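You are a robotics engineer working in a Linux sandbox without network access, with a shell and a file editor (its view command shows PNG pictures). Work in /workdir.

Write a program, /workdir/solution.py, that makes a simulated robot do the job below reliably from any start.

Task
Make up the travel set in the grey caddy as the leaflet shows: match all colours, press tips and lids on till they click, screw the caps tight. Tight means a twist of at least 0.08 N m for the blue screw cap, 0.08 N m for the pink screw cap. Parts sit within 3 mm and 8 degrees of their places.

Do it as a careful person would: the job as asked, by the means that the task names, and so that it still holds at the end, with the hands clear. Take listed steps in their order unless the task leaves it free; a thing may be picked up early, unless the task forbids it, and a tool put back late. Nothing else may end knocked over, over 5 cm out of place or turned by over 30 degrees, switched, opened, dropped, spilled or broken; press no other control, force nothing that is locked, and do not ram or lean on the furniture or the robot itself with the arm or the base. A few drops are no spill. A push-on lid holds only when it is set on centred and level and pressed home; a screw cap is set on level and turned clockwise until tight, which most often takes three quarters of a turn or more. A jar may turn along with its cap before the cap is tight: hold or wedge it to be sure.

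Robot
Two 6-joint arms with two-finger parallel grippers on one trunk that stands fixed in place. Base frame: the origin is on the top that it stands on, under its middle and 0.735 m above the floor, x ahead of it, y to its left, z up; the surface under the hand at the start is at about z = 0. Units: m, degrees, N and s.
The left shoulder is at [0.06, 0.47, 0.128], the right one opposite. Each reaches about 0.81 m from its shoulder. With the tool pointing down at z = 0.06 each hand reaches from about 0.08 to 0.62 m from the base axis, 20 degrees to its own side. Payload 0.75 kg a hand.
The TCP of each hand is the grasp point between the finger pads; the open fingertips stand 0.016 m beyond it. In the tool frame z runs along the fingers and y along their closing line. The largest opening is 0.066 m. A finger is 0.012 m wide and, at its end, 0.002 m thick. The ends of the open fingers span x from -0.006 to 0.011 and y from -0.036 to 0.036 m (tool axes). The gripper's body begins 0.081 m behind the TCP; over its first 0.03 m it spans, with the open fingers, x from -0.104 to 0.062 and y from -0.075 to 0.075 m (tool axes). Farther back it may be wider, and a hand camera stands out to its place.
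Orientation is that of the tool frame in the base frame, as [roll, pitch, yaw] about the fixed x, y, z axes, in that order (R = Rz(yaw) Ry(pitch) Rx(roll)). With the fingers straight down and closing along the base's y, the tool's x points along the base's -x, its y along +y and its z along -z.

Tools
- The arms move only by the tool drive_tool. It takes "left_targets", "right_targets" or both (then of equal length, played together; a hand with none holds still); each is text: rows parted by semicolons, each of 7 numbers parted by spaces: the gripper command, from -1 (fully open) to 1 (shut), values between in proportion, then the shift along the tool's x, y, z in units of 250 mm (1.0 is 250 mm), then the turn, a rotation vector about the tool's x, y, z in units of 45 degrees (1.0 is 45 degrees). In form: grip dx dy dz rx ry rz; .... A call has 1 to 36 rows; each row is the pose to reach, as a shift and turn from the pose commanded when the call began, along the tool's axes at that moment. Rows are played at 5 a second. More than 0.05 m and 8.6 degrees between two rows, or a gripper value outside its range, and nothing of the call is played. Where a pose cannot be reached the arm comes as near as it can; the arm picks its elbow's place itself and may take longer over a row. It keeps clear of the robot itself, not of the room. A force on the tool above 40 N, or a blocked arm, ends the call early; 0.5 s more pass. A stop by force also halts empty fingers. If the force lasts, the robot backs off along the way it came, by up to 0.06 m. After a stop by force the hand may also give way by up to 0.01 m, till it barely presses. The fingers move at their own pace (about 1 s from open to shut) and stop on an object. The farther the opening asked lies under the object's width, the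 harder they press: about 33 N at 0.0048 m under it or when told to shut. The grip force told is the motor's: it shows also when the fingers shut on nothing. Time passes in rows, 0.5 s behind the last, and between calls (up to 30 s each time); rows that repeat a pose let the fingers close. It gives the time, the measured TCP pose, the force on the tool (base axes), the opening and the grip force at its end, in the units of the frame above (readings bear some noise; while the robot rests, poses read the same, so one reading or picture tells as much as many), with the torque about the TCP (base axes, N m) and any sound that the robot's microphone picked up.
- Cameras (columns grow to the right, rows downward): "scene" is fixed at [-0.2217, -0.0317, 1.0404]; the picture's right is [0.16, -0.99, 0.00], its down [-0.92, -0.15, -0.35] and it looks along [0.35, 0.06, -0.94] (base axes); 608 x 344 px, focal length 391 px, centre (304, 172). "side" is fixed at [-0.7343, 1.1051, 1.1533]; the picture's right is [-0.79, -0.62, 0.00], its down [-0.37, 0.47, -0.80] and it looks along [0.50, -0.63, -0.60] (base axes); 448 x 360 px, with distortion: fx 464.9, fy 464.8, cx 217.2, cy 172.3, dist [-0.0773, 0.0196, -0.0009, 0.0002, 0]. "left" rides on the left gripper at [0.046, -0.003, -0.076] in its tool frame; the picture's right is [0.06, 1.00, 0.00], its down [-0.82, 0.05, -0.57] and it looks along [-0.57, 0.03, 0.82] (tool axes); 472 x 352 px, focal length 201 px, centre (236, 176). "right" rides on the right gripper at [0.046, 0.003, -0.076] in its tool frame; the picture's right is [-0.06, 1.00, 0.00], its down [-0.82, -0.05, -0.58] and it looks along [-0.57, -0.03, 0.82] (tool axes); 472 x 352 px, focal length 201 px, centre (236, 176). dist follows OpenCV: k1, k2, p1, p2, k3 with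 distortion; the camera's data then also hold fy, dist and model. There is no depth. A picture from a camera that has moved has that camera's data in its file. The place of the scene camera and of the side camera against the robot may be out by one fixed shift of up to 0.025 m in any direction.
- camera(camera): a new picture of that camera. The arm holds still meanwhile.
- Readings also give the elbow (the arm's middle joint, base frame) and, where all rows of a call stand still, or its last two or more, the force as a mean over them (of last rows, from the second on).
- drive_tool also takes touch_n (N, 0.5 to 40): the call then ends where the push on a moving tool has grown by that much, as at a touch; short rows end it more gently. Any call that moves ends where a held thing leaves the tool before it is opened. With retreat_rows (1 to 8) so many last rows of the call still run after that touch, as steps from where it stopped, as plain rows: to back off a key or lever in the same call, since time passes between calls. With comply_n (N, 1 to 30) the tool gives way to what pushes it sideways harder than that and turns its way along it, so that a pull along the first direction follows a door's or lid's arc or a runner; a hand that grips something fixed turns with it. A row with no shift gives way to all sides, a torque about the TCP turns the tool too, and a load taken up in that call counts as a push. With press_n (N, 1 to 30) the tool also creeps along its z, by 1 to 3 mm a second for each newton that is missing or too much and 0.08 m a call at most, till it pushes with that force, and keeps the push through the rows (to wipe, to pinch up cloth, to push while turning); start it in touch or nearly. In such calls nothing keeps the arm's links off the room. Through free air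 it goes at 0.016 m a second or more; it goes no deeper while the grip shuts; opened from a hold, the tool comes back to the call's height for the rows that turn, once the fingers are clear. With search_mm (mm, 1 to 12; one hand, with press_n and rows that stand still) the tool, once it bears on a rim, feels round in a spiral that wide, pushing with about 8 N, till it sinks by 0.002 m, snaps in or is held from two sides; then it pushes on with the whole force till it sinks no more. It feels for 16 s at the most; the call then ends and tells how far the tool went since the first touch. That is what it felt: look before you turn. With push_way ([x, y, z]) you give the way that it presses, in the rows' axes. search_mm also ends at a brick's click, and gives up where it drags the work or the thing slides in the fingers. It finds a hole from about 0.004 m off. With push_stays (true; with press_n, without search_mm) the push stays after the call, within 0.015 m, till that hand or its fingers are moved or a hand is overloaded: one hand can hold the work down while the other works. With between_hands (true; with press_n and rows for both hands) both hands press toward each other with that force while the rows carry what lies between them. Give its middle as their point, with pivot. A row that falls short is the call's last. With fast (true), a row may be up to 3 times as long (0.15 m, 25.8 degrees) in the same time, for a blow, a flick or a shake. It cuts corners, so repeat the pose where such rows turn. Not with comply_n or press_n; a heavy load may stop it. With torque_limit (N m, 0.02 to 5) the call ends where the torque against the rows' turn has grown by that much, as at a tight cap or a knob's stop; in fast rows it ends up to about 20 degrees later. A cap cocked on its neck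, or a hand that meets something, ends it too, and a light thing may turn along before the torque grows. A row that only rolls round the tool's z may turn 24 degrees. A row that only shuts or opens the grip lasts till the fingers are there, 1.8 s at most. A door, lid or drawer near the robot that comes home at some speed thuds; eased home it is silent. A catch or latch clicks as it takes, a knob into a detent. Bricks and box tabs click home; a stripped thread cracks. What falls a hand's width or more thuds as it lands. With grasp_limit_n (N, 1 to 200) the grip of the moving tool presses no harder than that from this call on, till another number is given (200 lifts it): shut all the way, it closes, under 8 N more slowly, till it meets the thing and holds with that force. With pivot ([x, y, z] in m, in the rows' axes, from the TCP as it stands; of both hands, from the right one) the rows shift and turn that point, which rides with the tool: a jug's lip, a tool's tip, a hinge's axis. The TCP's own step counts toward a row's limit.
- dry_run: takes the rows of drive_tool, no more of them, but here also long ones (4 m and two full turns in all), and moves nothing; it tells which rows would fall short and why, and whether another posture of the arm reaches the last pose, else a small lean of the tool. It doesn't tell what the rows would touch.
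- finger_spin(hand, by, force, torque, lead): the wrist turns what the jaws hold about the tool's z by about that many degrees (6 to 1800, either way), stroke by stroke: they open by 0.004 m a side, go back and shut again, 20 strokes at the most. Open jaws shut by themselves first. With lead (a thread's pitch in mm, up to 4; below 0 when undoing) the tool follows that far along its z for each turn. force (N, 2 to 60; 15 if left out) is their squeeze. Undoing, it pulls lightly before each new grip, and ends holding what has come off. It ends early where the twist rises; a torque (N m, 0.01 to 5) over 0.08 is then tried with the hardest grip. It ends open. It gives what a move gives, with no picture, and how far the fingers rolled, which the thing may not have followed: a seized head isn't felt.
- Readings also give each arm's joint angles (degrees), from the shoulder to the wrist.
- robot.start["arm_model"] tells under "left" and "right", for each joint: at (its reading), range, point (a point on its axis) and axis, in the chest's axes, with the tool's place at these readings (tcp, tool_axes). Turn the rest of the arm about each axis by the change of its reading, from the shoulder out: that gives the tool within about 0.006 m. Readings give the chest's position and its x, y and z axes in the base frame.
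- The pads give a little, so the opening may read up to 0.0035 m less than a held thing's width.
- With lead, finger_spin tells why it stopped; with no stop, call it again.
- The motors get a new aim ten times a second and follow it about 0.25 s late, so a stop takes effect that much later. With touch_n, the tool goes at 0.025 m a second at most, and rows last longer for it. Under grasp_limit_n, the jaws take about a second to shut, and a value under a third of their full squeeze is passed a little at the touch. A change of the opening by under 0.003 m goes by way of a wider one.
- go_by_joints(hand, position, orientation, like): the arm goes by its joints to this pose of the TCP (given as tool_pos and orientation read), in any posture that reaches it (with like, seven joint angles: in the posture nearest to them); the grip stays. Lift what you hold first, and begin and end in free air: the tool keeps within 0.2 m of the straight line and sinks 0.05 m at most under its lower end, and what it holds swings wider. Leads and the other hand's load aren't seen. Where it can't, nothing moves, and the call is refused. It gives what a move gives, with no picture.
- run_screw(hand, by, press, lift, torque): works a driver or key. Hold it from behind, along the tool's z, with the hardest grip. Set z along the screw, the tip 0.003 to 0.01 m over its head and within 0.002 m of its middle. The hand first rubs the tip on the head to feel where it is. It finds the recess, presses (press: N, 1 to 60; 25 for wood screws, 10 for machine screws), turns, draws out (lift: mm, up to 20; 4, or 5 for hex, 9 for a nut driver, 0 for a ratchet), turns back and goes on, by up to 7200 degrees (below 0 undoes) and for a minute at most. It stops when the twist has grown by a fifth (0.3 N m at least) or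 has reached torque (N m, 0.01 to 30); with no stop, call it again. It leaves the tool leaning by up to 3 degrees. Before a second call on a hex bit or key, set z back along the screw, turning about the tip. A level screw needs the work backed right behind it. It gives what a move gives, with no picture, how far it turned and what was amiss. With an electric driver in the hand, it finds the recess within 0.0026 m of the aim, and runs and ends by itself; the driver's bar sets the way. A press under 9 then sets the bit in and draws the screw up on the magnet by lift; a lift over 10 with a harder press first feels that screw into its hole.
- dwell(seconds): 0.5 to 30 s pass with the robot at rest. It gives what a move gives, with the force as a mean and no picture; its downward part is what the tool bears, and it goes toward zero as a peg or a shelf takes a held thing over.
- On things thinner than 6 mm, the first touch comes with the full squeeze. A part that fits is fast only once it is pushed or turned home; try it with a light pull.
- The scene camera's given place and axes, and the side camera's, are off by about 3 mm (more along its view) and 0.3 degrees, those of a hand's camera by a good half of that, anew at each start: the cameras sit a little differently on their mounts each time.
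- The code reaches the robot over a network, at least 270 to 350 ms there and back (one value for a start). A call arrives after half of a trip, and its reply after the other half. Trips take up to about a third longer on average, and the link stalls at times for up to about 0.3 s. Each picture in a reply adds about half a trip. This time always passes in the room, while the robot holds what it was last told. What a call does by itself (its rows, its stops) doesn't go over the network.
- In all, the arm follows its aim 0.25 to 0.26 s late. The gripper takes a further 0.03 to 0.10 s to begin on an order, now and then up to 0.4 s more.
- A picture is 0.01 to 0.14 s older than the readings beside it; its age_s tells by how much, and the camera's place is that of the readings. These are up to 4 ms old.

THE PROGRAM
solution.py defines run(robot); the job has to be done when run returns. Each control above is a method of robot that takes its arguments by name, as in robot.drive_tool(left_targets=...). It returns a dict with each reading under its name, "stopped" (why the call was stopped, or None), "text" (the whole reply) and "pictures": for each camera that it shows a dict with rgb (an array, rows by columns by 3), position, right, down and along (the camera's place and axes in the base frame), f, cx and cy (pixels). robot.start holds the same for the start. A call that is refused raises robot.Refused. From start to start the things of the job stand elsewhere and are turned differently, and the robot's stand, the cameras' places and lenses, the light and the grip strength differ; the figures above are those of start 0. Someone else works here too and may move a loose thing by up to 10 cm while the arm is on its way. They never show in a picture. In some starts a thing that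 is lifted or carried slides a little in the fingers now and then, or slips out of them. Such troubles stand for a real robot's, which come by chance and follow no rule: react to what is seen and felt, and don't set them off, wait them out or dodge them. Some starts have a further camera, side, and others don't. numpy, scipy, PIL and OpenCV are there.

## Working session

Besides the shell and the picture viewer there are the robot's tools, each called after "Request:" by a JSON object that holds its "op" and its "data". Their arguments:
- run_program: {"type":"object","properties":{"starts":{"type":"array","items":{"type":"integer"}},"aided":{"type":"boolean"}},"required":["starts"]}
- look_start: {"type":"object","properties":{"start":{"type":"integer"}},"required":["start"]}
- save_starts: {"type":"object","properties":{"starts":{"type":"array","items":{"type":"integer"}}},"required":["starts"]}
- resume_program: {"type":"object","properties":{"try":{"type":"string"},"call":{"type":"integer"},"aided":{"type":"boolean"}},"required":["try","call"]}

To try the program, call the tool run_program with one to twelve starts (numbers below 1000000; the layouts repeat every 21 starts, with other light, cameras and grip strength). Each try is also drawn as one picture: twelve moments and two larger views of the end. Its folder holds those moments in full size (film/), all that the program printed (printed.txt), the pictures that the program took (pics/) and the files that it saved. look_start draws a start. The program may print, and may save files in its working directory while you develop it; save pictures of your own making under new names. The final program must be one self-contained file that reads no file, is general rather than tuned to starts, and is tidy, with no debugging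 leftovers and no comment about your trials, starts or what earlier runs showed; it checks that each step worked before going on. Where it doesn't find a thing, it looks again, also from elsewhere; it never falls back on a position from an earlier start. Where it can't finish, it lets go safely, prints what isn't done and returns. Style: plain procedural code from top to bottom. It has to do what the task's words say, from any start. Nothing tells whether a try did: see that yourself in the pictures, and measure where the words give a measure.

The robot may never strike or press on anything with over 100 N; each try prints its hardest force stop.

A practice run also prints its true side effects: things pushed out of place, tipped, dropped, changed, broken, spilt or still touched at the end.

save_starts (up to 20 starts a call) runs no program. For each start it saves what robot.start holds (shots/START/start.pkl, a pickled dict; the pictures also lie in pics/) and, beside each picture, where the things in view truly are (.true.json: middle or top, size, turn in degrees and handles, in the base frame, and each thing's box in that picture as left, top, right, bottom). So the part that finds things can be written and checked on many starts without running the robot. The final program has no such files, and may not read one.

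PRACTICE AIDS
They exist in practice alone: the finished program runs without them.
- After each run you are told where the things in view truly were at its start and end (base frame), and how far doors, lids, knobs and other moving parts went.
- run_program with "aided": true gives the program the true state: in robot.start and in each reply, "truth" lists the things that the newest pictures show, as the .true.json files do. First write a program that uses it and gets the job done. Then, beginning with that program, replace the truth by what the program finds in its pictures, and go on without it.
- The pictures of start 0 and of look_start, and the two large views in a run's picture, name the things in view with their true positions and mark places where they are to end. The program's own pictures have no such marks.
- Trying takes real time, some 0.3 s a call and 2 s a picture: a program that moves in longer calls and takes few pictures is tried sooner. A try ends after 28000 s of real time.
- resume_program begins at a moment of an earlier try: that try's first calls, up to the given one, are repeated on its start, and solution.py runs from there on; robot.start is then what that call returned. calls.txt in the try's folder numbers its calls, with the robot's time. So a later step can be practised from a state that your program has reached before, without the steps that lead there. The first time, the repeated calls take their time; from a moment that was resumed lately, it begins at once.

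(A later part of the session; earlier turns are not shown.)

Request:
{"op": "run_program", "data": {"starts": [144,145,146,147,148,149,150,151,152,153,154,155]}}

```text
start 144: the program ran to its end; ended at 898 s after 584 calls; force stops 0; side effects: none; picture: runs/036_start144/film.png
truly, at the start (base frame, m): travel caddy middle [0.136, -0.046, 0.014], turned -88.0 degrees; blue dropper bottle middle [-0.041, 0.072, 0.033], turned -75.0 degrees; pink dropper bottle middle [0.055, 0.231, 0.041], turned -55.0 degrees; flat lens case middle [0.018, -0.202, 0.009], turned 103.0 degrees; pocket mirror middle [0.21, -0.252, 0.037], turned -91.0 degrees; lens applicator middle [0.205, 0.175, 0.038], turned -90.0 degrees; blue dropper tip middle [0.22, -0.039, 0.012], turned -156.0 degrees; blue screw cap middle [-0.047, 0.207, 0.016], turned -151.0 degrees; pink dropper tip middle [0.269, 0.1, 0.007], turned -66.0 degrees; pink screw cap middle [0.105, 0.23, 0.024], turned 169.0 degrees; white press lid middle [0.156, -0.269, 0.014], turned -106.0 degrees; green press lid middle [0.237, -0.115, 0.006], turned 86.0 degrees; travel set leaflet middle [0.382, -0.035, 0.133], turned -88.0 degrees; first travel set parts board middle [0.14, 0.175, 0.01], turned -90.0 degrees; second travel set parts board middle [0.144, -0.251, 0.011], turned -91.0 degrees
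truly, at the end (base frame, m): travel caddy middle [0.138, -0.043, 0.014], turned -89.0 degrees; blue dropper bottle middle [0.161, 0.013, 0.041], turned 179.0 degrees; pink dropper bottle middle [0.162, -0.041, 0.041], turned 89.0 degrees; flat lens case middle [0.111, -0.015, 0.031], turned -89.0 degrees; pocket mirror middle [0.165, -0.095, 0.039], turned -89.0 degrees; lens applicator middle [0.115, -0.096, 0.038], turned -40.0 degrees; blue dropper tip middle [0.161, 0.013, 0.079], turned 41.0 degrees; blue screw cap middle [0.161, 0.013, 0.079], turned 102.0 degrees; pink dropper tip middle [0.162, -0.041, 0.079], turned 55.0 degrees; pink screw cap middle [0.162, -0.041, 0.079], turned -13.0 degrees; white press lid middle [0.111, 0.003, 0.037], turned -88.0 degrees; green press lid middle [0.111, -0.033, 0.037], turned -145.0 degrees; second travel set parts board middle [0.144, -0.251, 0.011], turned -91.0 degrees; first travel set parts board middle [0.139, 0.176, 0.01], turned -90.0 degrees; travel set leaflet middle [0.382, -0.035, 0.133], turned -88.0 degrees
The travel set is made up.

start 145: the program ran to its end; ended at 833 s after 556 calls; force stops 0; side effects: none; picture: runs/036_start145/film.png
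truly, at the start (base frame, m): travel caddy middle [0.138, -0.053, 0.014], turned -91.0 degrees; blue dropper bottle middle [0.035, 0.131, 0.041], turned 77.0 degrees; pink dropper bottle middle [0.227, -0.099, 0.033], turned 150.0 degrees; flat lens case middle [0.048, -0.253, 0.019], turned 5.0 degrees; pocket mirror middle [0.206, -0.245, 0.037], turned -90.0 degrees; lens applicator middle [0.197, 0.167, 0.038], turned -93.0 degrees; blue dropper tip middle [-0.002, 0.244, 0.012], turned -144.0 degrees; blue screw cap middle [0.136, 0.297, 0.011], turned -1.0 degrees; pink dropper tip middle [0.116, 0.14, 0.02], turned -2.0 degrees; pink screw cap middle [0.133, 0.055, 0.011], turned -4.0 degrees; white press lid middle [0.038, -0.151, 0.01], turned -25.0 degrees; green press lid middle [0.16, -0.214, 0.014], turned -96.0 degrees; travel set leaflet middle [0.392, 0.029, 0.133], turned -86.0 degrees; second travel set parts board middle [0.14, -0.245, 0.011], turned -90.0 degrees; first travel set parts board middle [0.132, 0.17, 0.01], turned -93.0 degrees
truly, at the end (base frame, m): travel caddy middle [0.141, -0.052, 0.014], turned -91.0 degrees; blue dropper bottle middle [0.166, 0.003, 0.041], turned -1.0 degrees; pink dropper bottle middle [0.164, -0.051, 0.041], turned 177.0 degrees; flat lens case middle [0.115, -0.023, 0.031], turned -91.0 degrees; pocket mirror middle [0.165, -0.105, 0.039], turned -91.0 degrees; lens applicator middle [0.115, -0.103, 0.038], turned -117.0 degrees; blue dropper tip middle [0.166, 0.003, 0.079], turned -30.0 degrees; blue screw cap middle [0.166, 0.003, 0.079], turned 121.0 degrees; pink dropper tip middle [0.164, -0.051, 0.079], turned 12.0 degrees; pink screw cap middle [0.164, -0.051, 0.079], turned -59.0 degrees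; white press lid middle [0.116, -0.005, 0.037], turned 152.0 degrees; green press lid middle [0.115, -0.041, 0.037], turned 14.0 degrees; second travel set parts board middle [0.14, -0.245, 0.011], turned -90.0 degrees; first travel set parts board middle [0.132, 0.171, 0.01], turned -93.0 degrees; travel set leaflet middle [0.392, 0.029, 0.133], turned -86.0 degrees
The travel set is made up.

start 146: the program ran to its end; ended at 836 s after 551 calls; force stops 0; side effects: none; picture: runs/036_start146/film.png
truly, at the start (base frame, m): travel caddy middle [0.129, -0.036, 0.014], turned -87.0 degrees; blue dropper bottle middle [-0.029, 0.086, 0.033], turned -71.0 degrees; pink dropper bottle middle [-0.014, 0.235, 0.033], turned 30.0 degrees; flat lens case middle [0.189, -0.371, 0.014], turned 65.0 degrees; pocket mirror middle [0.211, -0.266, 0.037], turned -96.0 degrees; lens applicator middle [0.205, 0.175, 0.038], turned -90.0 degrees; blue dropper tip middle [0.25, 0.069, 0.012], turned 55.0 degrees; blue screw cap middle [0.151, 0.257, 0.024], turned 64.0 degrees; pink dropper tip middle [0.215, 0.147, 0.02], turned -83.0 degrees; pink screw cap middle [0.23, 0.253, 0.024], turned 139.0 degrees; white press lid middle [-0.002, -0.08, 0.006], turned 13.0 degrees; green press lid middle [0.173, -0.245, 0.014], turned 150.0 degrees; travel set leaflet middle [0.389, -0.015, 0.133], turned -93.0 degrees; first travel set parts board middle [0.14, 0.175, 0.01], turned -90.0 degrees; second travel set parts board middle [0.145, -0.259, 0.011], turned -96.0 degrees
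truly, at the end (base frame, m): travel caddy middle [0.129, -0.033, 0.014], turned -87.0 degrees; blue dropper bottle middle [0.15, 0.024, 0.041], turned 93.0 degrees; pink dropper bottle middle [0.152, -0.03, 0.041], turned 91.0 degrees; flat lens case middle [0.101, -0.005, 0.031], turned -87.0 degrees; pocket mirror middle [0.157, -0.084, 0.039], turned -87.0 degrees; lens applicator middle [0.108, -0.086, 0.038], turned 119.0 degrees; blue dropper tip middle [0.15, 0.024, 0.079], turned 133.0 degrees; blue screw cap middle [0.15, 0.024, 0.079], turned 11.0 degrees; pink dropper tip middle [0.152, -0.03, 0.079], turned 6.0 degrees; pink screw cap middle [0.152, -0.03, 0.079], turned 50.0 degrees; white press lid middle [0.1, 0.013, 0.037], turned -17.0 degrees; green press lid middle [0.102, -0.024, 0.037], turned 104.0 degrees; second travel set parts board middle [0.146, -0.26, 0.011], turned -96.0 degrees; first travel set parts board middle [0.14, 0.175, 0.01], turned -90.0 degrees; travel set leaflet middle [0.389, -0.015, 0.133], turned -93.0 degrees
The travel set is made up.

start 147: the program ran to its end; ended at 829 s after 566 calls; force stops 0; side effects: none; picture: runs/036_start147/film.png
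truly, at the start (base frame, m): travel caddy middle [0.13, -0.046, 0.014], turned -90.0 degrees; blue dropper bottle middle [0.154, 0.168, 0.041], turned -92.0 degrees; pink dropper bottle middle [0.218, 0.138, 0.041], turned -52.0 degrees; flat lens case middle [0.088, -0.326, 0.017], turned -17.0 degrees; pocket mirror middle [0.206, -0.245, 0.037], turned -90.0 degrees; lens applicator middle [0.191, 0.175, 0.038], turned -83.0 degrees; blue dropper tip middle [0.008, 0.262, 0.012], turned -26.0 degrees; blue screw cap middle [0.242, -0.016, 0.016], turned 165.0 degrees; pink dropper tip middle [0.233, 0.184, 0.012], turned 163.0 degrees; pink screw cap middle [0.226, 0.383, 0.016], turned 120.0 degrees; white press lid middle [0.153, -0.167, 0.014], turned -131.0 degrees; green press lid middle [-0.004, -0.104, 0.006], turned 149.0 degrees; travel set leaflet middle [0.391, -0.043, 0.133], turned -85.0 degrees; first travel set parts board middle [0.126, 0.167, 0.01], turned -83.0 degrees; second travel set parts board middle [0.14, -0.245, 0.011], turned -90.0 degrees
truly, at the end (base frame, m): travel caddy middle [0.123, -0.035, 0.014], turned -102.0 degrees; blue dropper bottle middle [0.158, 0.014, 0.041], turned -13.0 degrees; pink dropper bottle middle [0.147, -0.038, 0.041], turned 167.0 degrees; flat lens case middle [0.104, -0.002, 0.031], turned -102.0 degrees; pocket mirror middle [0.138, -0.092, 0.039], turned -102.0 degrees; lens applicator middle [0.088, -0.081, 0.038], turned 43.0 degrees; blue dropper tip middle [0.158, 0.014, 0.079], turned 128.0 degrees; blue screw cap middle [0.158, 0.014, 0.079], turned -144.0 degrees; pink dropper tip middle [0.147, -0.038, 0.079], turned 55.0 degrees; pink screw cap middle [0.147, -0.038, 0.079], turned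 120.0 degrees; white press lid middle [0.108, 0.016, 0.037], turned -76.0 degrees; green press lid middle [0.1, -0.02, 0.037], turned -145.0 degrees; second travel set parts board middle [0.14, -0.245, 0.011], turned -90.0 degrees; first travel set parts board middle [0.125, 0.168, 0.01], turned -83.0 degrees; travel set leaflet middle [0.391, -0.043, 0.133], turned -85.0 degrees
The travel set is made up.

start 148: the program ran to its end; ended at 848 s after 555 calls; force stops 0; side effects: none; picture: runs/036_start148/film.png
truly, at the start (base frame, m): travel caddy middle [0.14, -0.04, 0.014], turned -90.0 degrees; blue dropper bottle middle [0.23, 0.122, 0.041], turned 161.0 degrees; pink dropper bottle middle [-0.036, 0.183, 0.033], turned -28.0 degrees; flat lens case middle [0.023, -0.208, 0.012], turned -138.0 degrees; pocket mirror middle [0.214, -0.271, 0.037], turned -79.0 degrees; lens applicator middle [0.205, 0.175, 0.038], turned -90.0 degrees; blue dropper tip middle [0.168, 0.222, 0.02], turned -150.0 degrees; blue screw cap middle [0.173, 0.102, 0.024], turned 53.0 degrees; pink dropper tip middle [0.05, 0.331, 0.012], turned 135.0 degrees; pink screw cap middle [0.211, 0.254, 0.024], turned -35.0 degrees; white press lid middle [-0.004, -0.35, 0.006], turned 178.0 degrees; green press lid middle [0.237, 0.002, 0.006], turned 152.0 degrees; travel set leaflet middle [0.382, -0.03, 0.133], turned -91.0 degrees; first travel set parts board middle [0.14, 0.175, 0.01], turned -90.0 degrees; second travel set parts board middle [0.149, -0.284, 0.011], turned -79.0 degrees
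truly, at the end (base frame, m): travel caddy middle [0.141, -0.042, 0.014], turned -89.0 degrees; blue dropper bottle middle [0.164, 0.014, 0.041], turned 89.0 degrees; pink dropper bottle middle [0.165, -0.04, 0.041], turned -2.0 degrees; flat lens case middle [0.115, -0.014, 0.031], turned -90.0 degrees; pocket mirror middle [0.167, -0.094, 0.039], turned -88.0 degrees; lens applicator middle [0.118, -0.095, 0.038], turned -146.0 degrees; blue dropper tip middle [0.164, 0.014, 0.079], turned -148.0 degrees; blue screw cap middle [0.164, 0.014, 0.079], turned -168.0 degrees; pink dropper tip middle [0.165, -0.04, 0.079], turned -35.0 degrees; pink screw cap middle [0.165, -0.04, 0.079], turned -32.0 degrees; white press lid middle [0.115, 0.004, 0.037], turned 177.0 degrees; green press lid middle [0.115, -0.032, 0.037], turned -18.0 degrees; second travel set parts board middle [0.149, -0.284, 0.011], turned -78.0 degrees; first travel set parts board middle [0.14, 0.176, 0.01], turned -90.0 degrees; travel set leaflet middle [0.382, -0.03, 0.133], turned -91.0 degrees
pink tip: the pink tip is not where it was
pink tip: the left arm was stopped: stopped in row 1 (left hand): the held thing left the tool; the commanded pose is now the measured one
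pink tip: things near the pink tip have moved
The travel set is made up.

start 149: the program ran to its end; ended at 1026 s after 661 calls; force stops 0; side effects: none; picture: runs/036_start149/film.png
truly, at the start (base frame, m): travel caddy middle [0.137, -0.044, 0.014], turned -84.0 degrees; blue dropper bottle middle [0.137, 0.098, 0.041], turned 47.0 degrees; pink dropper bottle middle [0.043, 0.226, 0.041], turned 75.0 degrees; flat lens case middle [0.256, -0.341, 0.009], turned -110.0 degrees; pocket mirror middle [0.206, -0.245, 0.037], turned -90.0 degrees; lens applicator middle [0.205, 0.175, 0.038], turned -90.0 degrees; blue dropper tip middle [0.23, -0.038, 0.012], turned -80.0 degrees; blue screw cap middle [0.223, 0.237, 0.024], turned 46.0 degrees; pink dropper tip middle [0.231, -0.083, 0.012], turned -170.0 degrees; pink screw cap middle [0.118, 0.209, 0.024], turned 149.0 degrees; white press lid middle [-0.011, -0.106, 0.006], turned -77.0 degrees; green press lid middle [-0.031, -0.173, 0.006], turned 129.0 degrees; travel set leaflet middle [0.359, -0.035, 0.133], turned -90.0 degrees; first travel set parts board middle [0.14, 0.175, 0.01], turned -90.0 degrees; second travel set parts board middle [0.14, -0.245, 0.011], turned -90.0 degrees
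truly, at the end (base frame, m): travel caddy middle [0.137, -0.039, 0.014], turned -86.0 degrees; blue dropper bottle middle [0.157, 0.019, 0.041], turned 2.0 degrees; pink dropper bottle middle [0.161, -0.036, 0.041], turned 93.0 degrees; flat lens case middle [0.11, -0.012, 0.031], turned -86.0 degrees; pocket mirror middle [0.166, -0.09, 0.039], turned -86.0 degrees; lens applicator middle [0.116, -0.093, 0.038], turned -5.0 degrees; blue dropper tip middle [0.157, 0.019, 0.079], turned -165.0 degrees; blue screw cap middle [0.157, 0.019, 0.079], turned -1.0 degrees; pink dropper tip middle [0.161, -0.036, 0.079], turned -59.0 degrees; pink screw cap middle [0.161, -0.036, 0.079], turned 23.0 degrees; white press lid middle [0.109, 0.006, 0.037], turned 49.0 degrees; green press lid middle [0.111, -0.03, 0.037], turned -50.0 degrees; second travel set parts board middle [0.14, -0.245, 0.011], turned -90.0 degrees; first travel set parts board middle [0.139, 0.176, 0.01], turned -90.0 degrees; travel set leaflet middle [0.359, -0.035, 0.133], turned -90.0 degrees
blue tip: the right arm was stopped: stopped in row 9 (right hand): the held thing left the tool; the commanded pose is now the measured one
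blue tip: the blue tip lies otherwise than it seemed
blue tip: things near the white lid have moved
blue tip: the fingers have missed the blue tip
blue tip: the fingers have missed the blue tip
The travel set is made up.

start 150: the program ran to its end; ended at 854 s after 569 calls; force stops 0; side effects: none; picture: runs/036_start150/film.png
truly, at the start (base frame, m): travel caddy middle [0.188, -0.048, 0.014], turned 102.0 degrees; blue dropper bottle middle [0.309, 0.238, 0.033], turned -150.0 degrees; pink dropper bottle middle [0.205, 0.135, 0.041], turned -153.0 degrees; flat lens case middle [0.015, -0.224, 0.013], turned 31.0 degrees; pocket mirror middle [0.206, -0.245, 0.037], turned -90.0 degrees; lens applicator middle [0.205, 0.175, 0.038], turned -90.0 degrees; blue dropper tip middle [0.168, 0.286, 0.012], turned 87.0 degrees; blue screw cap middle [0.086, 0.336, 0.016], turned 75.0 degrees; pink dropper tip middle [0.218, 0.296, 0.012], turned -39.0 degrees; pink screw cap middle [0.061, 0.242, 0.024], turned 101.0 degrees; green press lid middle [0.112, -0.189, 0.014], turned 116.0 degrees; travel set leaflet middle [0.37, -0.04, 0.133], turned -90.0 degrees; first travel set parts board middle [0.14, 0.175, 0.01], turned -90.0 degrees; second travel set parts board middle [0.14, -0.245, 0.011], turned -90.0 degrees
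truly, at the end (base frame, m): travel caddy middle [0.187, -0.044, 0.014], turned 101.0 degrees; blue dropper bottle middle [0.174, -0.103, 0.041], turned -80.0 degrees; pink dropper bottle middle [0.164, -0.05, 0.041], turned 98.0 degrees; flat lens case middle [0.218, -0.068, 0.031], turned 101.0 degrees; pocket mirror middle [0.152, 0.002, 0.039], turned 101.0 degrees; lens applicator middle [0.201, 0.013, 0.038], turned -42.0 degrees; blue dropper tip middle [0.174, -0.103, 0.079], turned -155.0 degrees; blue screw cap middle [0.174, -0.103, 0.079], turned -139.0 degrees; pink dropper tip middle [0.164, -0.05, 0.079], turned -52.0 degrees; pink screw cap middle [0.164, -0.05, 0.079], turned -85.0 degrees; white press lid middle [0.221, -0.085, 0.037], turned 175.0 degrees; green press lid middle [0.214, -0.05, 0.037], turned 162.0 degrees; second travel set parts board middle [0.14, -0.245, 0.011], turned -90.0 degrees; first travel set parts board middle [0.139, 0.176, 0.01], turned -90.0 degrees; travel set leaflet middle [0.37, -0.04, 0.133], turned -90.0 degrees
The travel set is made up.

start 151: the program ran to its end; ended at 854 s after 552 calls; force stops 0; side effects: none; picture: runs/036_start151/film.png
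truly, at the start (base frame, m): travel caddy middle [0.123, -0.036, 0.014], turned -98.0 degrees; blue dropper bottle middle [0.243, 0.325, 0.013], turned -85.0 degrees; pink dropper bottle middle [0.175, 0.115, 0.041], turned -7.0 degrees; flat lens case middle [0.241, -0.191, 0.017], turned 82.0 degrees; pocket mirror middle [0.212, -0.267, 0.037], turned -91.0 degrees; lens applicator middle [0.205, 0.175, 0.038], turned -90.0 degrees; blue dropper tip middle [0.022, 0.258, 0.012], turned -127.0 degrees; blue screw cap middle [0.165, 0.366, 0.016], turned 27.0 degrees; pink dropper tip middle [0.02, -0.127, 0.012], turned 38.0 degrees; pink screw cap middle [0.153, 0.202, 0.024], turned 31.0 degrees; white press lid middle [0.077, -0.2, 0.014], turned 109.0 degrees; green press lid middle [0.066, -0.328, 0.014], turned 149.0 degrees; travel set leaflet middle [0.387, -0.044, 0.133], turned -88.0 degrees; first travel set parts board middle [0.14, 0.175, 0.01], turned -90.0 degrees; second travel set parts board middle [0.146, -0.266, 0.011], turned -91.0 degrees
truly, at the end (base frame, m): travel caddy middle [0.127, -0.033, 0.014], turned -99.0 degrees; blue dropper bottle middle [0.159, 0.018, 0.041], turned 171.0 degrees; pink dropper bottle middle [0.152, -0.035, 0.041], turned -100.0 degrees; flat lens case middle [0.106, -0.001, 0.031], turned -99.0 degrees; pocket mirror middle [0.145, -0.089, 0.039], turned -98.0 degrees; lens applicator middle [0.096, -0.081, 0.038], turned 142.0 degrees; blue dropper tip middle [0.159, 0.018, 0.079], turned 125.0 degrees; blue screw cap middle [0.159, 0.018, 0.079], turned -159.0 degrees; pink dropper tip middle [0.152, -0.035, 0.079], turned 63.0 degrees; pink screw cap middle [0.152, -0.035, 0.079], turned -39.0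 degrees; white press lid middle [0.109, 0.017, 0.037], turned 26.0 degrees; green press lid middle [0.104, -0.018, 0.037], turned 44.0 degrees; second travel set parts board middle [0.146, -0.266, 0.011], turned -91.0 degrees; first travel set parts board middle [0.139, 0.176, 0.01], turned -89.0 degrees; travel set leaflet middle [0.387, -0.044, 0.133], turned -88.0 degrees
blue bottle: the blue bottle is not where it was
The travel set is made up.

start 152: the program ran to its end; ended at 888 s after 540 calls; force stops 0; side effects: none; picture: runs/036_start152/film.png
truly, at the start (base frame, m): travel caddy middle [0.15, -0.051, 0.014], turned -90.0 degrees; blue dropper bottle middle [-0.055, 0.095, 0.033], turned 166.0 degrees; pink dropper bottle middle [0.094, 0.333, 0.033], turned -19.0 degrees; flat lens case middle [0.165, -0.343, 0.015], turned -28.0 degrees; pocket mirror middle [0.215, -0.249, 0.037], turned -89.0 degrees; lens applicator middle [0.205, 0.175, 0.038], turned -90.0 degrees; blue dropper tip middle [0.235, 0.042, 0.006], turned 9.0 degrees; blue screw cap middle [0.184, 0.056, 0.011], turned -179.0 degrees; pink dropper tip middle [0.239, 0.145, 0.02], turned -19.0 degrees; pink screw cap middle [0.22, 0.238, 0.024], turned -142.0 degrees; white press lid middle [0.246, -0.025, 0.006], turned 162.0 degrees; green press lid middle [-0.052, -0.241, 0.006], turned -61.0 degrees; travel set leaflet middle [0.391, -0.018, 0.133], turned -93.0 degrees; first travel set parts board middle [0.14, 0.175, 0.01], turned -90.0 degrees; second travel set parts board middle [0.149, -0.25, 0.011], turned -89.0 degrees
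truly, at the end (base frame, m): travel caddy middle [0.15, -0.046, 0.014], turned -89.0 degrees; blue dropper bottle middle [0.173, 0.009, 0.041], turned 0.0 degrees; pink dropper bottle middle [0.173, -0.044, 0.041], turned 89.0 degrees; flat lens case middle [0.123, -0.018, 0.031], turned -89.0 degrees; pocket mirror middle [0.176, -0.098, 0.039], turned -89.0 degrees; lens applicator middle [0.127, -0.099, 0.038], turned -48.0 degrees; blue dropper tip middle [0.173, 0.009, 0.079], turned -64.0 degrees; blue screw cap middle [0.173, 0.009, 0.079], turned -137.0 degrees; pink dropper tip middle [0.173, -0.044, 0.079], turned -114.0 degrees; pink screw cap middle [0.173, -0.044, 0.079], turned -24.0 degrees; white press lid middle [0.123, 0.0, 0.037], turned -111.0 degrees; green press lid middle [0.123, -0.036, 0.037], turned 56.0 degrees; second travel set parts board middle [0.149, -0.25, 0.011], turned -89.0 degrees; first travel set parts board middle [0.14, 0.175, 0.01], turned -90.0 degrees; travel set leaflet middle [0.391, -0.018, 0.133], turned -93.0 degrees
The travel set is made up.

start 153: the program ran to its end; ended at 1039 s after 660 calls; force stops 0; side effects: none; picture: runs/036_start153/film.png
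truly, at the start (base frame, m): travel caddy middle [0.14, 0.06, 0.014], turned -90.0 degrees; blue dropper bottle middle [0.048, 0.239, 0.021], turned 0.0 degrees; pink dropper bottle middle [-0.028, 0.335, 0.013], turned 180.0 degrees; flat lens case middle [0.128, -0.303, 0.013], turned 43.0 degrees; pocket mirror middle [0.206, -0.197, 0.037], turned -97.0 degrees; lens applicator middle [0.187, 0.287, 0.038], turned -99.0 degrees; blue dropper tip middle [0.17, 0.169, 0.012], turned -5.0 degrees; blue screw cap middle [0.221, 0.36, 0.024], turned 179.0 degrees; pink dropper tip middle [0.287, 0.303, 0.012], turned -147.0 degrees; pink screw cap middle [0.1, 0.339, 0.024], turned -133.0 degrees; white press lid middle [0.141, -0.105, 0.014], turned 31.0 degrees; green press lid middle [0.147, -0.162, 0.014], turned 144.0 degrees; travel set leaflet middle [0.377, 0.057, 0.133], turned -91.0 degrees; second travel set parts board middle [0.14, -0.189, 0.011], turned -97.0 degrees; first travel set parts board middle [0.123, 0.298, 0.01], turned -99.0 degrees
truly, at the end (base frame, m): travel caddy middle [0.141, 0.068, 0.014], turned -90.0 degrees; blue dropper bottle middle [0.165, 0.124, 0.041], turned 89.0 degrees; pink dropper bottle middle [0.165, 0.07, 0.041], turned 0.0 degrees; flat lens case middle [0.115, 0.098, 0.031], turned -90.0 degrees; pocket mirror middle [0.167, 0.016, 0.039], turned -89.0 degrees; lens applicator middle [0.117, 0.017, 0.038], turned -142.0 degrees; blue dropper tip middle [0.165, 0.124, 0.079], turned -120.0 degrees; blue screw cap middle [0.165, 0.124, 0.079], turned 146.0 degrees; pink dropper tip middle [0.165, 0.07, 0.079], turned -123.0 degrees; pink screw cap middle [0.165, 0.07, 0.079], turned -85.0 degrees; white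 press lid middle [0.115, 0.116, 0.037], turned 12.0 degrees; green press lid middle [0.115, 0.08, 0.037], turned -104.0 degrees; first travel set parts board middle [0.122, 0.298, 0.01], turned -99.0 degrees; second travel set parts board middle [0.14, -0.189, 0.011], turned -97.0 degrees; travel set leaflet middle [0.377, 0.057, 0.133], turned -91.0 degrees
case: the case is not where it was
case: the case does not go in
The travel set is made up.

start 154: the program ran to its end; ended at 946 s after 611 calls; force stops 0; side effects: none; picture: runs/036_start154/film.png
truly, at the start (base frame, m): travel caddy middle [0.133, -0.044, 0.014], turned -94.0 degrees; blue dropper bottle middle [-0.036, 0.159, 0.033], turned -34.0 degrees; pink dropper bottle middle [0.225, 0.366, 0.033], turned 15.0 degrees; flat lens case middle [0.037, -0.222, 0.016], turned -30.0 degrees; pocket mirror middle [0.206, -0.245, 0.037], turned -90.0 degrees; lens applicator middle [0.205, 0.175, 0.038], turned -90.0 degrees; blue dropper tip middle [0.194, 0.047, 0.006], turned 13.0 degrees; blue screw cap middle [0.155, 0.346, 0.016], turned 39.0 degrees; pink dropper tip middle [0.248, -0.007, 0.012], turned -105.0 degrees; pink screw cap middle [0.273, 0.244, 0.011], turned 90.0 degrees; white press lid middle [0.235, -0.062, 0.006], turned -81.0 degrees; green press lid middle [-0.004, -0.113, 0.006], turned 142.0 degrees; travel set leaflet middle [0.39, 0.005, 0.133], turned -91.0 degrees; first travel set parts board middle [0.14, 0.175, 0.01], turned -90.0 degrees; second travel set parts board middle [0.14, -0.245, 0.011], turned -90.0 degrees
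truly, at the end (base frame, m): travel caddy middle [0.135, -0.037, 0.014], turned -93.0 degrees; blue dropper bottle middle [0.162, 0.018, 0.041], turned 87.0 degrees; pink dropper bottle middle [0.159, -0.036, 0.041], turned -93.0 degrees; flat lens case middle [0.11, -0.007, 0.031], turned -93.0 degrees; pocket mirror middle [0.158, -0.09, 0.039], turned -92.0 degrees; lens applicator middle [0.108, -0.087, 0.038], turned 154.0 degrees; blue screw cap middle [0.162, 0.018, 0.079], turned -131.0 degrees; pink dropper tip middle [0.159, -0.036, 0.079], turned 180.0 degrees; pink screw cap middle [0.159, -0.036, 0.079], turned -94.0 degrees; white press lid middle [0.111, 0.011, 0.037], turned 179.0 degrees; green press lid middle [0.109, -0.025, 0.037], turned -138.0 degrees; second travel set parts board middle [0.139, -0.245, 0.011], turned -90.0 degrees; first travel set parts board middle [0.14, 0.175, 0.01], turned -90.0 degrees; travel set leaflet middle [0.39, 0.005, 0.133], turned -91.0 degrees
blue tip: the fingers have missed the blue tip
blue tip: the fingers have missed the blue tip
The travel set is made up.

start 155: the program ran to its end; ended at 850 s after 550 calls; force stops 0; side effects: none; picture: runs/036_start155/film.png
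truly, at the start (base frame, m): travel caddy middle [0.165, -0.034, 0.014], turned 78.0 degrees; blue dropper bottle middle [0.042, 0.161, 0.041], turned -6.0 degrees; pink dropper bottle middle [0.094, 0.196, 0.041], turned -93.0 degrees; flat lens case middle [0.213, -0.174, 0.017], turned -19.0 degrees; pocket mirror middle [0.206, -0.245, 0.037], turned -90.0 degrees; lens applicator middle [0.205, 0.175, 0.038], turned -90.0 degrees; blue screw cap middle [0.17, 0.307, 0.016], turned 141.0 degrees; pink dropper tip middle [0.189, 0.089, 0.02], turned -78.0 degrees; pink screw cap middle [0.189, 0.395, 0.016], turned -146.0 degrees; white press lid middle [-0.006, -0.192, 0.006], turned 25.0 degrees; green press lid middle [0.101, -0.305, 0.014], turned 57.0 degrees; travel set leaflet middle [0.383, 0.014, 0.133], turned -86.0 degrees; first travel set parts board middle [0.14, 0.175, 0.01], turned -90.0 degrees; second travel set parts board middle [0.14, -0.245, 0.011], turned -90.0 degrees
truly, at the end (base frame, m): travel caddy middle [0.166, -0.034, 0.014], turned 77.0 degrees; blue dropper bottle middle [0.13, -0.084, 0.041], turned -15.0 degrees; pink dropper bottle middle [0.142, -0.031, 0.041], turned 74.0 degrees; flat lens case middle [0.186, -0.068, 0.031], turned 77.0 degrees; pocket mirror middle [0.152, 0.022, 0.039], turned 77.0 degrees; lens applicator middle [0.201, 0.012, 0.038], turned 111.0 degrees; blue screw cap middle [0.13, -0.084, 0.079], turned 31.0 degrees; pink dropper tip middle [0.142, -0.031, 0.079], turned -171.0 degrees; pink screw cap middle [0.142, -0.031, 0.079], turned 28.0 degrees; white press lid middle [0.182, -0.086, 0.037], turned 71.0 degrees; green press lid middle [0.19, -0.05, 0.037], turned -99.0 degrees;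 second travel set parts board middle [0.14, -0.245, 0.011], turned -90.0 degrees; first travel set parts board middle [0.14, 0.176, 0.01], turned -90.0 degrees; travel set leaflet middle [0.383, 0.014, 0.133], turned -86.0 degrees
The travel set is made up.
```

```bash
cd /workdir; grep "  caddy \|==  \|TROUBLE" runs/036_start147/dbg.txt | awk '/caddy [0-9]/{gsub(/[][]/,"",$0); if (($7>1.5||$7<-1.5||$8>1.5||$8<-1.5||$12>1.5||$12<-1.5)) print; next} {print}' | cut -c1-150 | head -70
```

```text
[48 63] ==  blue bottle loose
[80 128] ==  pink bottle loose
[110 167] ==  blue tip loose
[138 208] ==  pink tip loose
[186 275] ==  blue cap loose
[218 316] ==  blue cap started
274 403   caddy 1 0.16 37.91 -1.3 1.9 -2.0 -0.3 0.0 -1.8
274 403   caddy 4 0.15 37.91 -1.3 1.9 -2.0 -0.3 0.0 -1.8
274 403   caddy 4 0.15 34.34 -6.0 3.6 1.5 0.5 -0.6 -3.0
274 403   caddy 4 0.68 156.17 -8.7 6.7 -0.4 -0.1 -0.7 -11.4
274 403   caddy 4 0.16 41.65 -0.4 -1.3 4.5 2.5 -0.9 -2.1
[274 403] ==  pink cap loose
[303 443] ==  pink cap started
[363 533] ==  case loose
[386 579] ==  case loose
[415 619] ==  green lid loose
[446 667] ==  white lid loose
[493 730] ==  mirror loose
527 773   caddy 0 0.87 108.97 -0.4 2.1 -0.2 0.0 -0.1 0.1
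[527 773] ==  applicator loose
```

```bash
cd /workdir; for k in 149 154; do echo "--- $k"; grep -B9 "missed" runs/036_start$k/dbg.txt | cut -c1-190 | grep -v "  caddy\|SHOVE None"; grep "PLAN blue tip" runs/036_start$k/dbg.txt | cut -c1-220; done
```

```text
--- 149
[177 289]   review white lid 0.79 53.81 [-0.6 0.5 -0.4]
[179 291]   loose blue tip 0.70 39.37 [0.2 -0.5 1.3 -1.0 1.1 -3.3] tilt 65.03
[181 293]   loose blue tip 0.64 74.87 [0.2 0.3 1.1 -0.1 0.1 -0.2] tilt 65.05
[182 295]     trim [-1.7 1.2 -3.6] [0.4 0.0 0.2]
[183 296]     trim [-0.6 0.4 -0.8] [-0.2 -0.2 -0.2]
[184 296]   loose blue tip 0.58 107.16 [0.1 0.3 1.1 -0.1 0.1 -0.2] tilt 65.08
[185 303]     squeeze 5 13.10 8.40
[186 304]     squeeze 200 0.00 5.50
[186 304]   gripped 0.00
[186 304] TROUBLE blue tip the fingers have missed the blue tip
--
[245 402]   review blue tip 0.97 40.60 [-0.2 0.2 -0.2]
[245 402]   review mirror 1.00 65.50 [1.7 -1.0 -1.9]
[247 404]   loose blue tip 0.75 42.57 [1.0 -0.6 -0.4 -0.1 -0.2 -0.0] tilt 103.99
[249 406]   loose blue tip 0.79 93.22 [-0.7 0.2 0.7 -0.0 0.0 0.1] tilt 103.97
[250 408]     trim [0.4 -1.6 -0.7] [-0.1 0.1 0.1]
[252 410]   loose blue tip 0.71 129.87 [-0.1 -0.1 -0.0 0.0 -0.0 -0.0] tilt 103.97
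[253 413]     squeeze 5 0.00 -1.00
[254 414]     squeeze 200 0.00 -1.60
[254 414]   gripped 0.00
[254 414] TROUBLE blue tip the fingers have missed the blue tip
[112 173] PLAN blue tip cost=0.03 effort=0.00 hand=right slant=0.00 spin=0.00 opening=0.03 release=0.02 turn=4.71 (0 15.50 3 11) from [232.5 -39.1 12.7] 0.09
[164 250] PLAN blue tip cost=8.79 effort=8.66 hand=right slant=-0.21 spin=2.88 opening=0.02 release=0.02 turn=3.14 (0 17 2 11) from [9.6 -96.5 8.9] 65.00
[173 268] PLAN blue tip cost=13.64 effort=8.84 hand=left slant=-1.47 spin=3.40 opening=0.03 release=0.02 turn=-1.83 stop=[352.5 428.9 9.4 104.0] (0 17 2 11) from [8.4 -94.7 8.1] 65.01
[220 359] PLAN blue tip cost=8.13 effort=1.35 hand=right slant=-1.88 spin=3.14 opening=0.03 release=0.02 turn=-1.57 stop=[150.1 -225.8 17.4 104.0] (0 17 2 11) from [6.5 -99.2 7.0] 104.02
[243 398] PLAN blue tip cost=4.70 effort=3.06 hand=right slant=1.05 spin=0.00 opening=0.03 release=0.02 turn=5.50 (0 17 2 11) from [139.6 -220.3 14.5] 103.82
[262 424] PLAN blue tip cost=7.01 effort=4.47 hand=left slant=-1.05 spin=3.14 opening=0.03 release=0.02 turn=0.79 (0 17 2 11) from [159.7 -210.1 15.9] 104.01
--- 154
[140 225]   review blue tip 0.89 37.13 [0.1 -0.3 -0.1]
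[142 228]   loose blue tip 0.83 50.29 [-0.2 0.1 0.4 0.1 -0.0 0.3] tilt 103.96
[144 230]   loose blue tip 0.78 99.84 [0.3 0.1 0.6 0.0 0.0 0.1] tilt 103.98
[145 232]     trim [-1.5 -0.6 0.4] [0.0 0.0 -0.0]
[147 233]   loose blue tip 0.75 150.49 [0.2 0.1 0.5 -0.0 -0.0 -0.1] tilt 103.94
[148 236]     squeeze 5 0.00 -0.40
[149 237]     squeeze 200 0.00 -1.00
[149 237]   gripped 0.00
[149 237] TROUBLE blue tip the fingers have missed the blue tip
--
[194 305]   review blue tip 0.82 40.03 [0.0 -0.0 -0.2]
[194 305]   review pink cap 1.00 29.32 [-1.8 -1.2 0.7]
[196 307]   loose blue tip 0.66 36.98 [-0.3 -0.1 -0.4 -0.1 0.0 -0.2] tilt 103.99
[198 310]   loose blue tip 0.62 72.57 [0.4 0.3 0.4 -0.0 -0.0 -0.1] tilt 103.99
[199 312]     trim [-2.0 -1.1 -0.6] [-0.1 0.1 0.1]
[201 313]   loose blue tip 0.66 120.84 [-0.0 -0.2 -0.0 0.1 0.0 0.3] tilt 103.99
[202 316]     squeeze 5 0.00 -1.00
[203 317]     squeeze 200 0.00 -0.70
[203 317]   gripped 0.00
[203 317] TROUBLE blue tip the fingers have missed the blue tip
[112 182] PLAN blue tip cost=10.59 effort=4.19 hand=left slant=2.09 spin=0.00 opening=0.03 release=0.02 turn=4.71 stop=[329.9 354.2 9.4 104.0] (0 8 4 14.50) from [190.6 48.3 6.7] 104.06
[138 222] PLAN blue tip cost=4.19 effort=1.77 hand=left slant=1.26 spin=0.00 opening=0.03 release=0.02 turn=1.05 (0 17 2 11) from [339.8 360.3 5.9] 103.92
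[192 302] PLAN blue tip cost=4.79 effort=1.81 hand=left slant=-1.26 spin=3.14 opening=0.03 release=0.02 turn=1.05 (0 17 2 11) from [338.0 340.0 6.8] 104.00
[211 328] PLAN blue tip cost=4.89 effort=1.40 hand=left slant=1.47 spin=0.00 opening=0.03 release=0.02 turn=1.05 (0 17 2 11) from [332.2 336.6 6.6] 104.01
```

```bash
cd /workdir; export OMP_NUM_THREADS=1 OPENBLAS_NUM_THREADS=1; cat t99.py; cat t57.py; python t57.py "blue tip" 036_start154:147 036_start154:201 036_start149:252 035_start133:145 036_start149:184 035_start130:212 035_start130:245 036_start154:220
```

```text
import glob,re
for f in sorted(glob.glob('runs/0[23][0-9]*/dbg.txt')):
    L=open(f).read().split('\n')
    for i,l in enumerate(L):
        if 'PLAN' in l and ' tip ' in l and 'None' not in l and float(l.split()[-1])>30:
            seg=[]
            for m in L[i+1:]:
                if '== ' in m or 'PLAN' in m: break
                seg.append(m)
            g=[m.split()[-1] for m in seg if 'gripped' in m];h=[m.split('hold')[1] for m in seg if ' hold ' in m];s=[m.split()[5] for m in seg if ' held ' in m]
            end='snap' if any('snap' in m for m in seg) else 'down' if any(' down ' in m for m in seg) else ''.join(m.split('TROUBLE')[1][:50] for m in seg if 'TROUBLE' in m)
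            print(f[5:-8],l.split()[0],re.search(r'slant=\S+',l).group(),re.search(r'\(0 [^)]*\)',l).group(),l.split()[-1],g,h[0][:16] if h else '',s[:4],'hov',sum('hover' in m for m in seg),end)
import sys;sys.path.insert(0,'dev')
from snap import *
import solution as S
S.dbg=lambda *a:0
# t57.py name run:call ... : raw and overlay crops
name=sys.argv[1];ims=[]
for a in sys.argv[2:]:
    run,c=a.split(':');run='019_start'+run if len(run)<3 else run;v=at(S,run,int(c))
    for d in (0,1):
        im=patch_of(S,v,name,S.place[name],250,draw=d);cv2.putText(im,a[-7:],(4,16),0,0.5,(0,255,255),2);ims.append(im)
sheet(ims,6)
```

View /workdir/v/a.png

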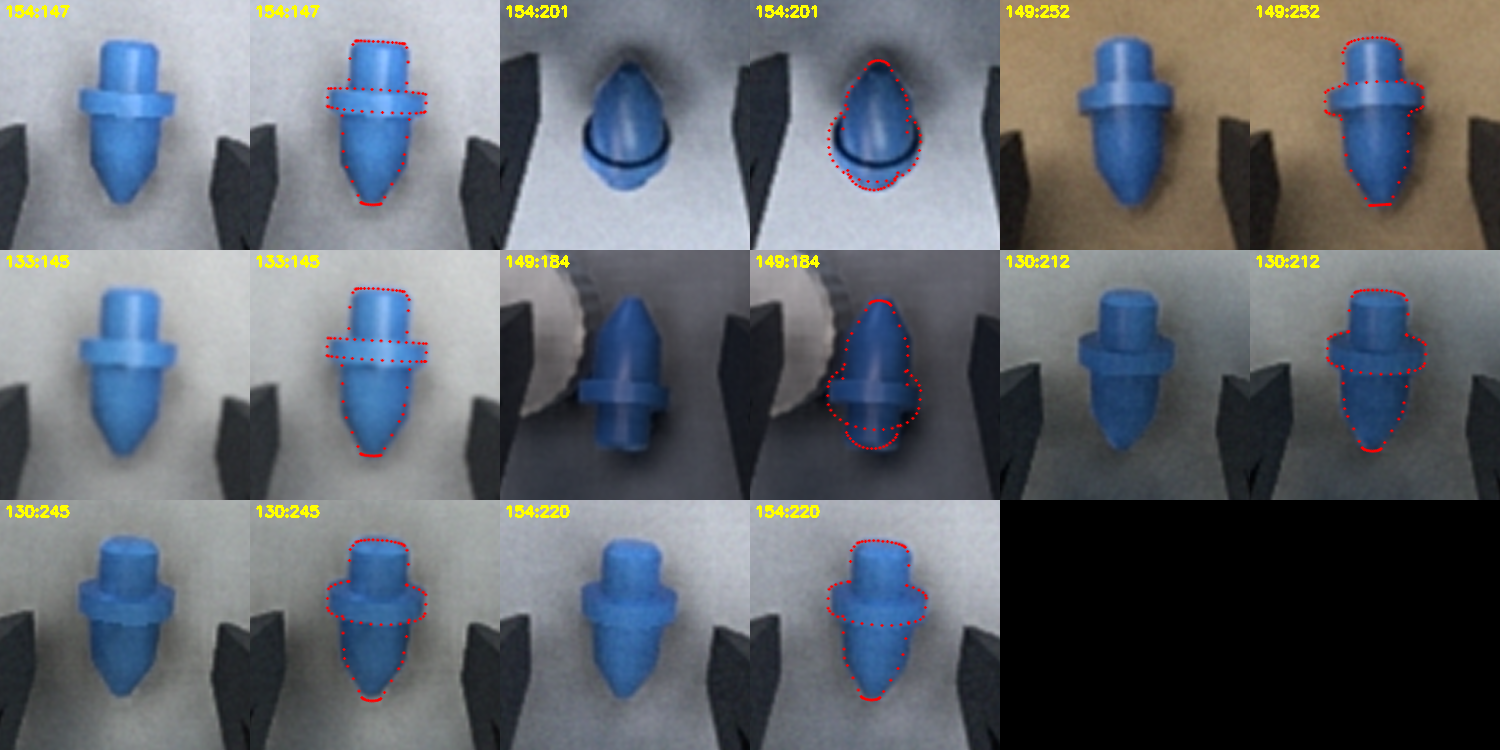

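```bash
cd /workdir; python t99.py | grep "^03[0-9]" | cut -c1-190 | sed 's/_start/:/; s/slant=//' | sort -k3,3n | awk '{print}' | cut -c1-170
```

```text
030:117 [110 -1.88 (0 17 2 11) 104.06 ['11.20']  [0.5 0.0 0.5 -0 ['0.61', '0.51'] hov 0 down
030:119 [110 -1.88 (0 17 2 11) 104.11 ['9.50']  [-0.0 -0.0 1.0  ['0.58', '0.57'] hov 0 down
030:122 [189 -1.88 (0 17 2 11) 104.02 ['9.50']  [-1.1 0.0 -1.7  ['0.57', '0.71'] hov 0 down
035:130 [180 -1.88 (0 17 2 11) 104.02 ['11.10']  [0.5 0.0 -2.5 0 ['0.44'] hov 0  blue tip the blue tip has slipped out
035:133 [216 -1.88 (0 17 2 11) 104.02 ['9.90']  [-2.1 -0.0 -4.1 ['0.52', '0.26'] hov 0 down
036:148 [166 -1.88 (0 17 2 11) 104.04 []  [] hov 0  pink tip things near the pink tip have moved
036:149 [220 -1.88 (0 17 2 11) 104.02 ['12.20']  [-0.1 0.0 -3.3  ['0.63', '0.83'] hov 0 down
036:149 [173 -1.47 (0 17 2 11) 65.01 ['0.00']  [] hov 0  blue tip the fingers have missed the blue tip
035:133 [179 -1.26 (0 17 2 11) 104.00 ['9.00']  [-3.0 -0.0 2.5  ['0.64', '0.74', '0.78'] hov 0 down
036:154 [192 -1.26 (0 17 2 11) 104.00 ['0.00']  [] hov 0  blue tip the fingers have missed the blue tip
036:149 [262 -1.05 (0 17 2 11) 104.01 ['9.20']  [0.9 -0.0 0.6 - ['0.76', '0.69', '0.62'] hov 1 snap
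036:149 [164 -0.21 (0 17 2 11) 65.00 []  [] hov 0  blue tip the blue tip lies otherwise than it seem
030:120 [143 1.05 (0 17 2 11) 104.00 ['8.60']  [1.8 0.0 3.2 -0 ['0.61', '0.62', '0.55'] hov 1 snap
036:149 [243 1.05 (0 17 2 11) 103.82 ['0.00']  [] hov 0  blue tip the fingers have missed the blue tip
030:112 [166 1.26 (0 17 2 11) 104.02 []  [] hov 0 
030:118 [130 1.26 (0 17 2 11) 104.04 ['0.00']  [] hov 0  blue tip the fingers have missed the blue tip
030:118 [203 1.26 (0 17 2 11) 104.05 ['9.10']  [-0.4 -0.0 0.2  ['0.77', '0.79', '0.72'] hov 1 snap
030:119 [134 1.26 (0 17 2 11) 103.92 ['9.00']  [0.4 -0.0 -1.4  ['0.11', '0.66', '0.62'] hov 1 snap
030:122 [128 1.26 (0 17 2 11) 104.01 ['9.50']  [1.2 -0.0 -1.5  ['0.70'] hov 0  blue tip the blue tip has slipped out
030:122 [215 1.26 (0 17 2 11) 103.88 ['0.00']  [] hov 0  blue tip the fingers have missed the blue tip
030:123 [237 1.26 (0 17 2 11) 104.05 ['9.40']  [0.0 -0.0 -0.3  ['0.74', '0.61', '0.65'] hov 1 snap
033:118 [0 1.26 (0 17 2 11) 104.04 ['9.40']  [1.6 -0.0 -0.4  ['0.70', '0.71', '0.71'] hov 1 snap
034:122 [0 1.26 (0 17 2 11) 104.00 ['9.50']  [0.7 0.0 -3.1 0 ['0.78', '0.76', '0.79'] hov 1 snap
035:124 [229 1.26 (0 17 2 11) 104.12 ['9.70']  [0.1 -0.0 -1.5  ['0.78', '0.44', '0.73'] hov 1 snap
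035:130 [163 1.26 (0 8 4 14.50) 104.01 []  [] hov 0 
035:133 [136 1.26 (0 17 2 11) 104.06 ['0.00']  [] hov 0  blue tip the fingers have missed the blue tip
035:133 [242 1.26 (0 17 2 11) 103.89 ['9.60']  [-0.3 -0.0 -2.1 ['0.39', '0.69', '0.56'] hov 1 snap
035:133 [269 1.26 (0 17 2 11) 104.02 ['9.30']  [1.5 -0.0 2.1 - ['0.79', '0.48', '0.57'] hov 1 snap
035:143 [140 1.26 (0 17 2 11) 104.03 ['9.40']  [3.0 -0.0 2.8 - ['0.71', '0.50', '0.56'] hov 1 snap
036:144 [169 1.26 (0 17 2 11) 104.07 ['13.20', '9.60']  [0.7 -0.0 0.9 - ['0.67', '0.55', '0.43'] hov 1 snap
036:148 [169 1.26 (0 17 2 11) 104.03 ['9.50']  [3.5 -0.0 1.7 - ['0.60', '0.52', '0.60'] hov 1 snap
036:154 [138 1.26 (0 17 2 11) 103.92 ['0.00']  [] hov 0  blue tip the fingers have missed the blue tip
030:112 [182 1.47 (0 17 2 11) 104.01 ['13.30', '9.20']  [-0.4 0.0 2.1 - ['0.26', '0.56', '0.54', 'snap'] hov 1 snap
030:114 [109 1.47 (0 17 2 11) 104.11 ['13.30', '9.40']  [2.4 0.0 -1.7 - ['0.68', '0.67', '0.64', '0.66'] hov 1 snap
030:117 [133 1.47 (0 17 2 11) 103.88 ['9.60']  [0.4 -0.0 -1.0  ['0.86', '0.56', '0.48'] hov 1 snap
035:130 [203 1.47 (0 17 2 11) 104.00 ['9.60']  [1.1 -0.0 -0.9  ['0.70', '0.42', '0.29', '0.77'] hov 0 down
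035:130 [236 1.47 (0 17 2 11) 104.21 ['9.60']  [-0.3 0.0 -0.6  ['0.81', '0.41', '0.43', '0.79'] hov 0 down
035:130 [270 1.47 (0 17 2 11) 104.13 ['9.60']  [0.1 0.0 -0.9 - ['0.71', '0.40', '0.34'] hov 1 snap
035:131 [110 1.47 (0 17 2 11) 103.99 ['9.60']  [-0.2 -0.0 -0.8 ['0.71', '0.33', '0.33'] hov 1 snap
036:152 [104 1.47 (0 17 2 11) 104.01 ['9.90']  [0.2 0.0 -1.5 0 ['0.78', '0.48', '0.28'] hov 1 snap
036:154 [211 1.47 (0 17 2 11) 104.01 ['9.50']  [1.3 0.0 -0.1 0 ['0.83', '0.47', '0.51'] hov 1 snap
030:122 [106 1.88 (0 8 4 14.50) 104.07 ['13.20']  [-1.0 0.0 -1.5  ['0.44', '0.51'] hov 0 down
035:124 [199 1.88 (0 17 2 11) 104.03 ['13.30', '9.20']  [1.4 -0.0 -0.6  ['0.56', '0.49'] hov 0 down
035:143 [117 1.88 (0 8 4 14.50) 104.10 ['13.30']  [0.4 -0.0 -2.0  ['0.50', '0.67'] hov 0 down
036:148 [153 1.88 (0 17 2 11) 104.02 []  ['in', 'the'] hov 0  pink tip the left arm was stopped: stopped in row
030:112 [108 2.09 (0 8 4 14.50) 104.09 ['13.30']  [0.6 -0.0 -0.4  ['0.56', 'in', 'the'] hov 0  blue tip the left arm was stopped: stopped in row
030:118 [176 2.09 (0 8 4 14.50) 104.03 ['13.10']  [-0.2 0.0 -0.8  ['0.62', '0.57'] hov 0 down
030:123 [210 2.09 (0 8 4 14.50) 103.99 ['13.30']  [1.1 -0.0 -0.1  ['0.32', '0.45'] hov 0 down
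035:133 [112 2.09 (0 8 4 14.50) 104.07 ['13.20']  [1.0 -0.0 -1.2  ['0.50', '0.51'] hov 0 down
036:144 [139 2.09 (0 8 4 14.50) 103.99 ['13.20']  [-0.8 0.0 -2.3  ['0.30', '0.46'] hov 0 down
036:154 [112 2.09 (0 8 4 14.50) 104.06 ['13.30']  [0.6 0.0 -1.2 - ['0.43', '0.49'] hov 0 down
```

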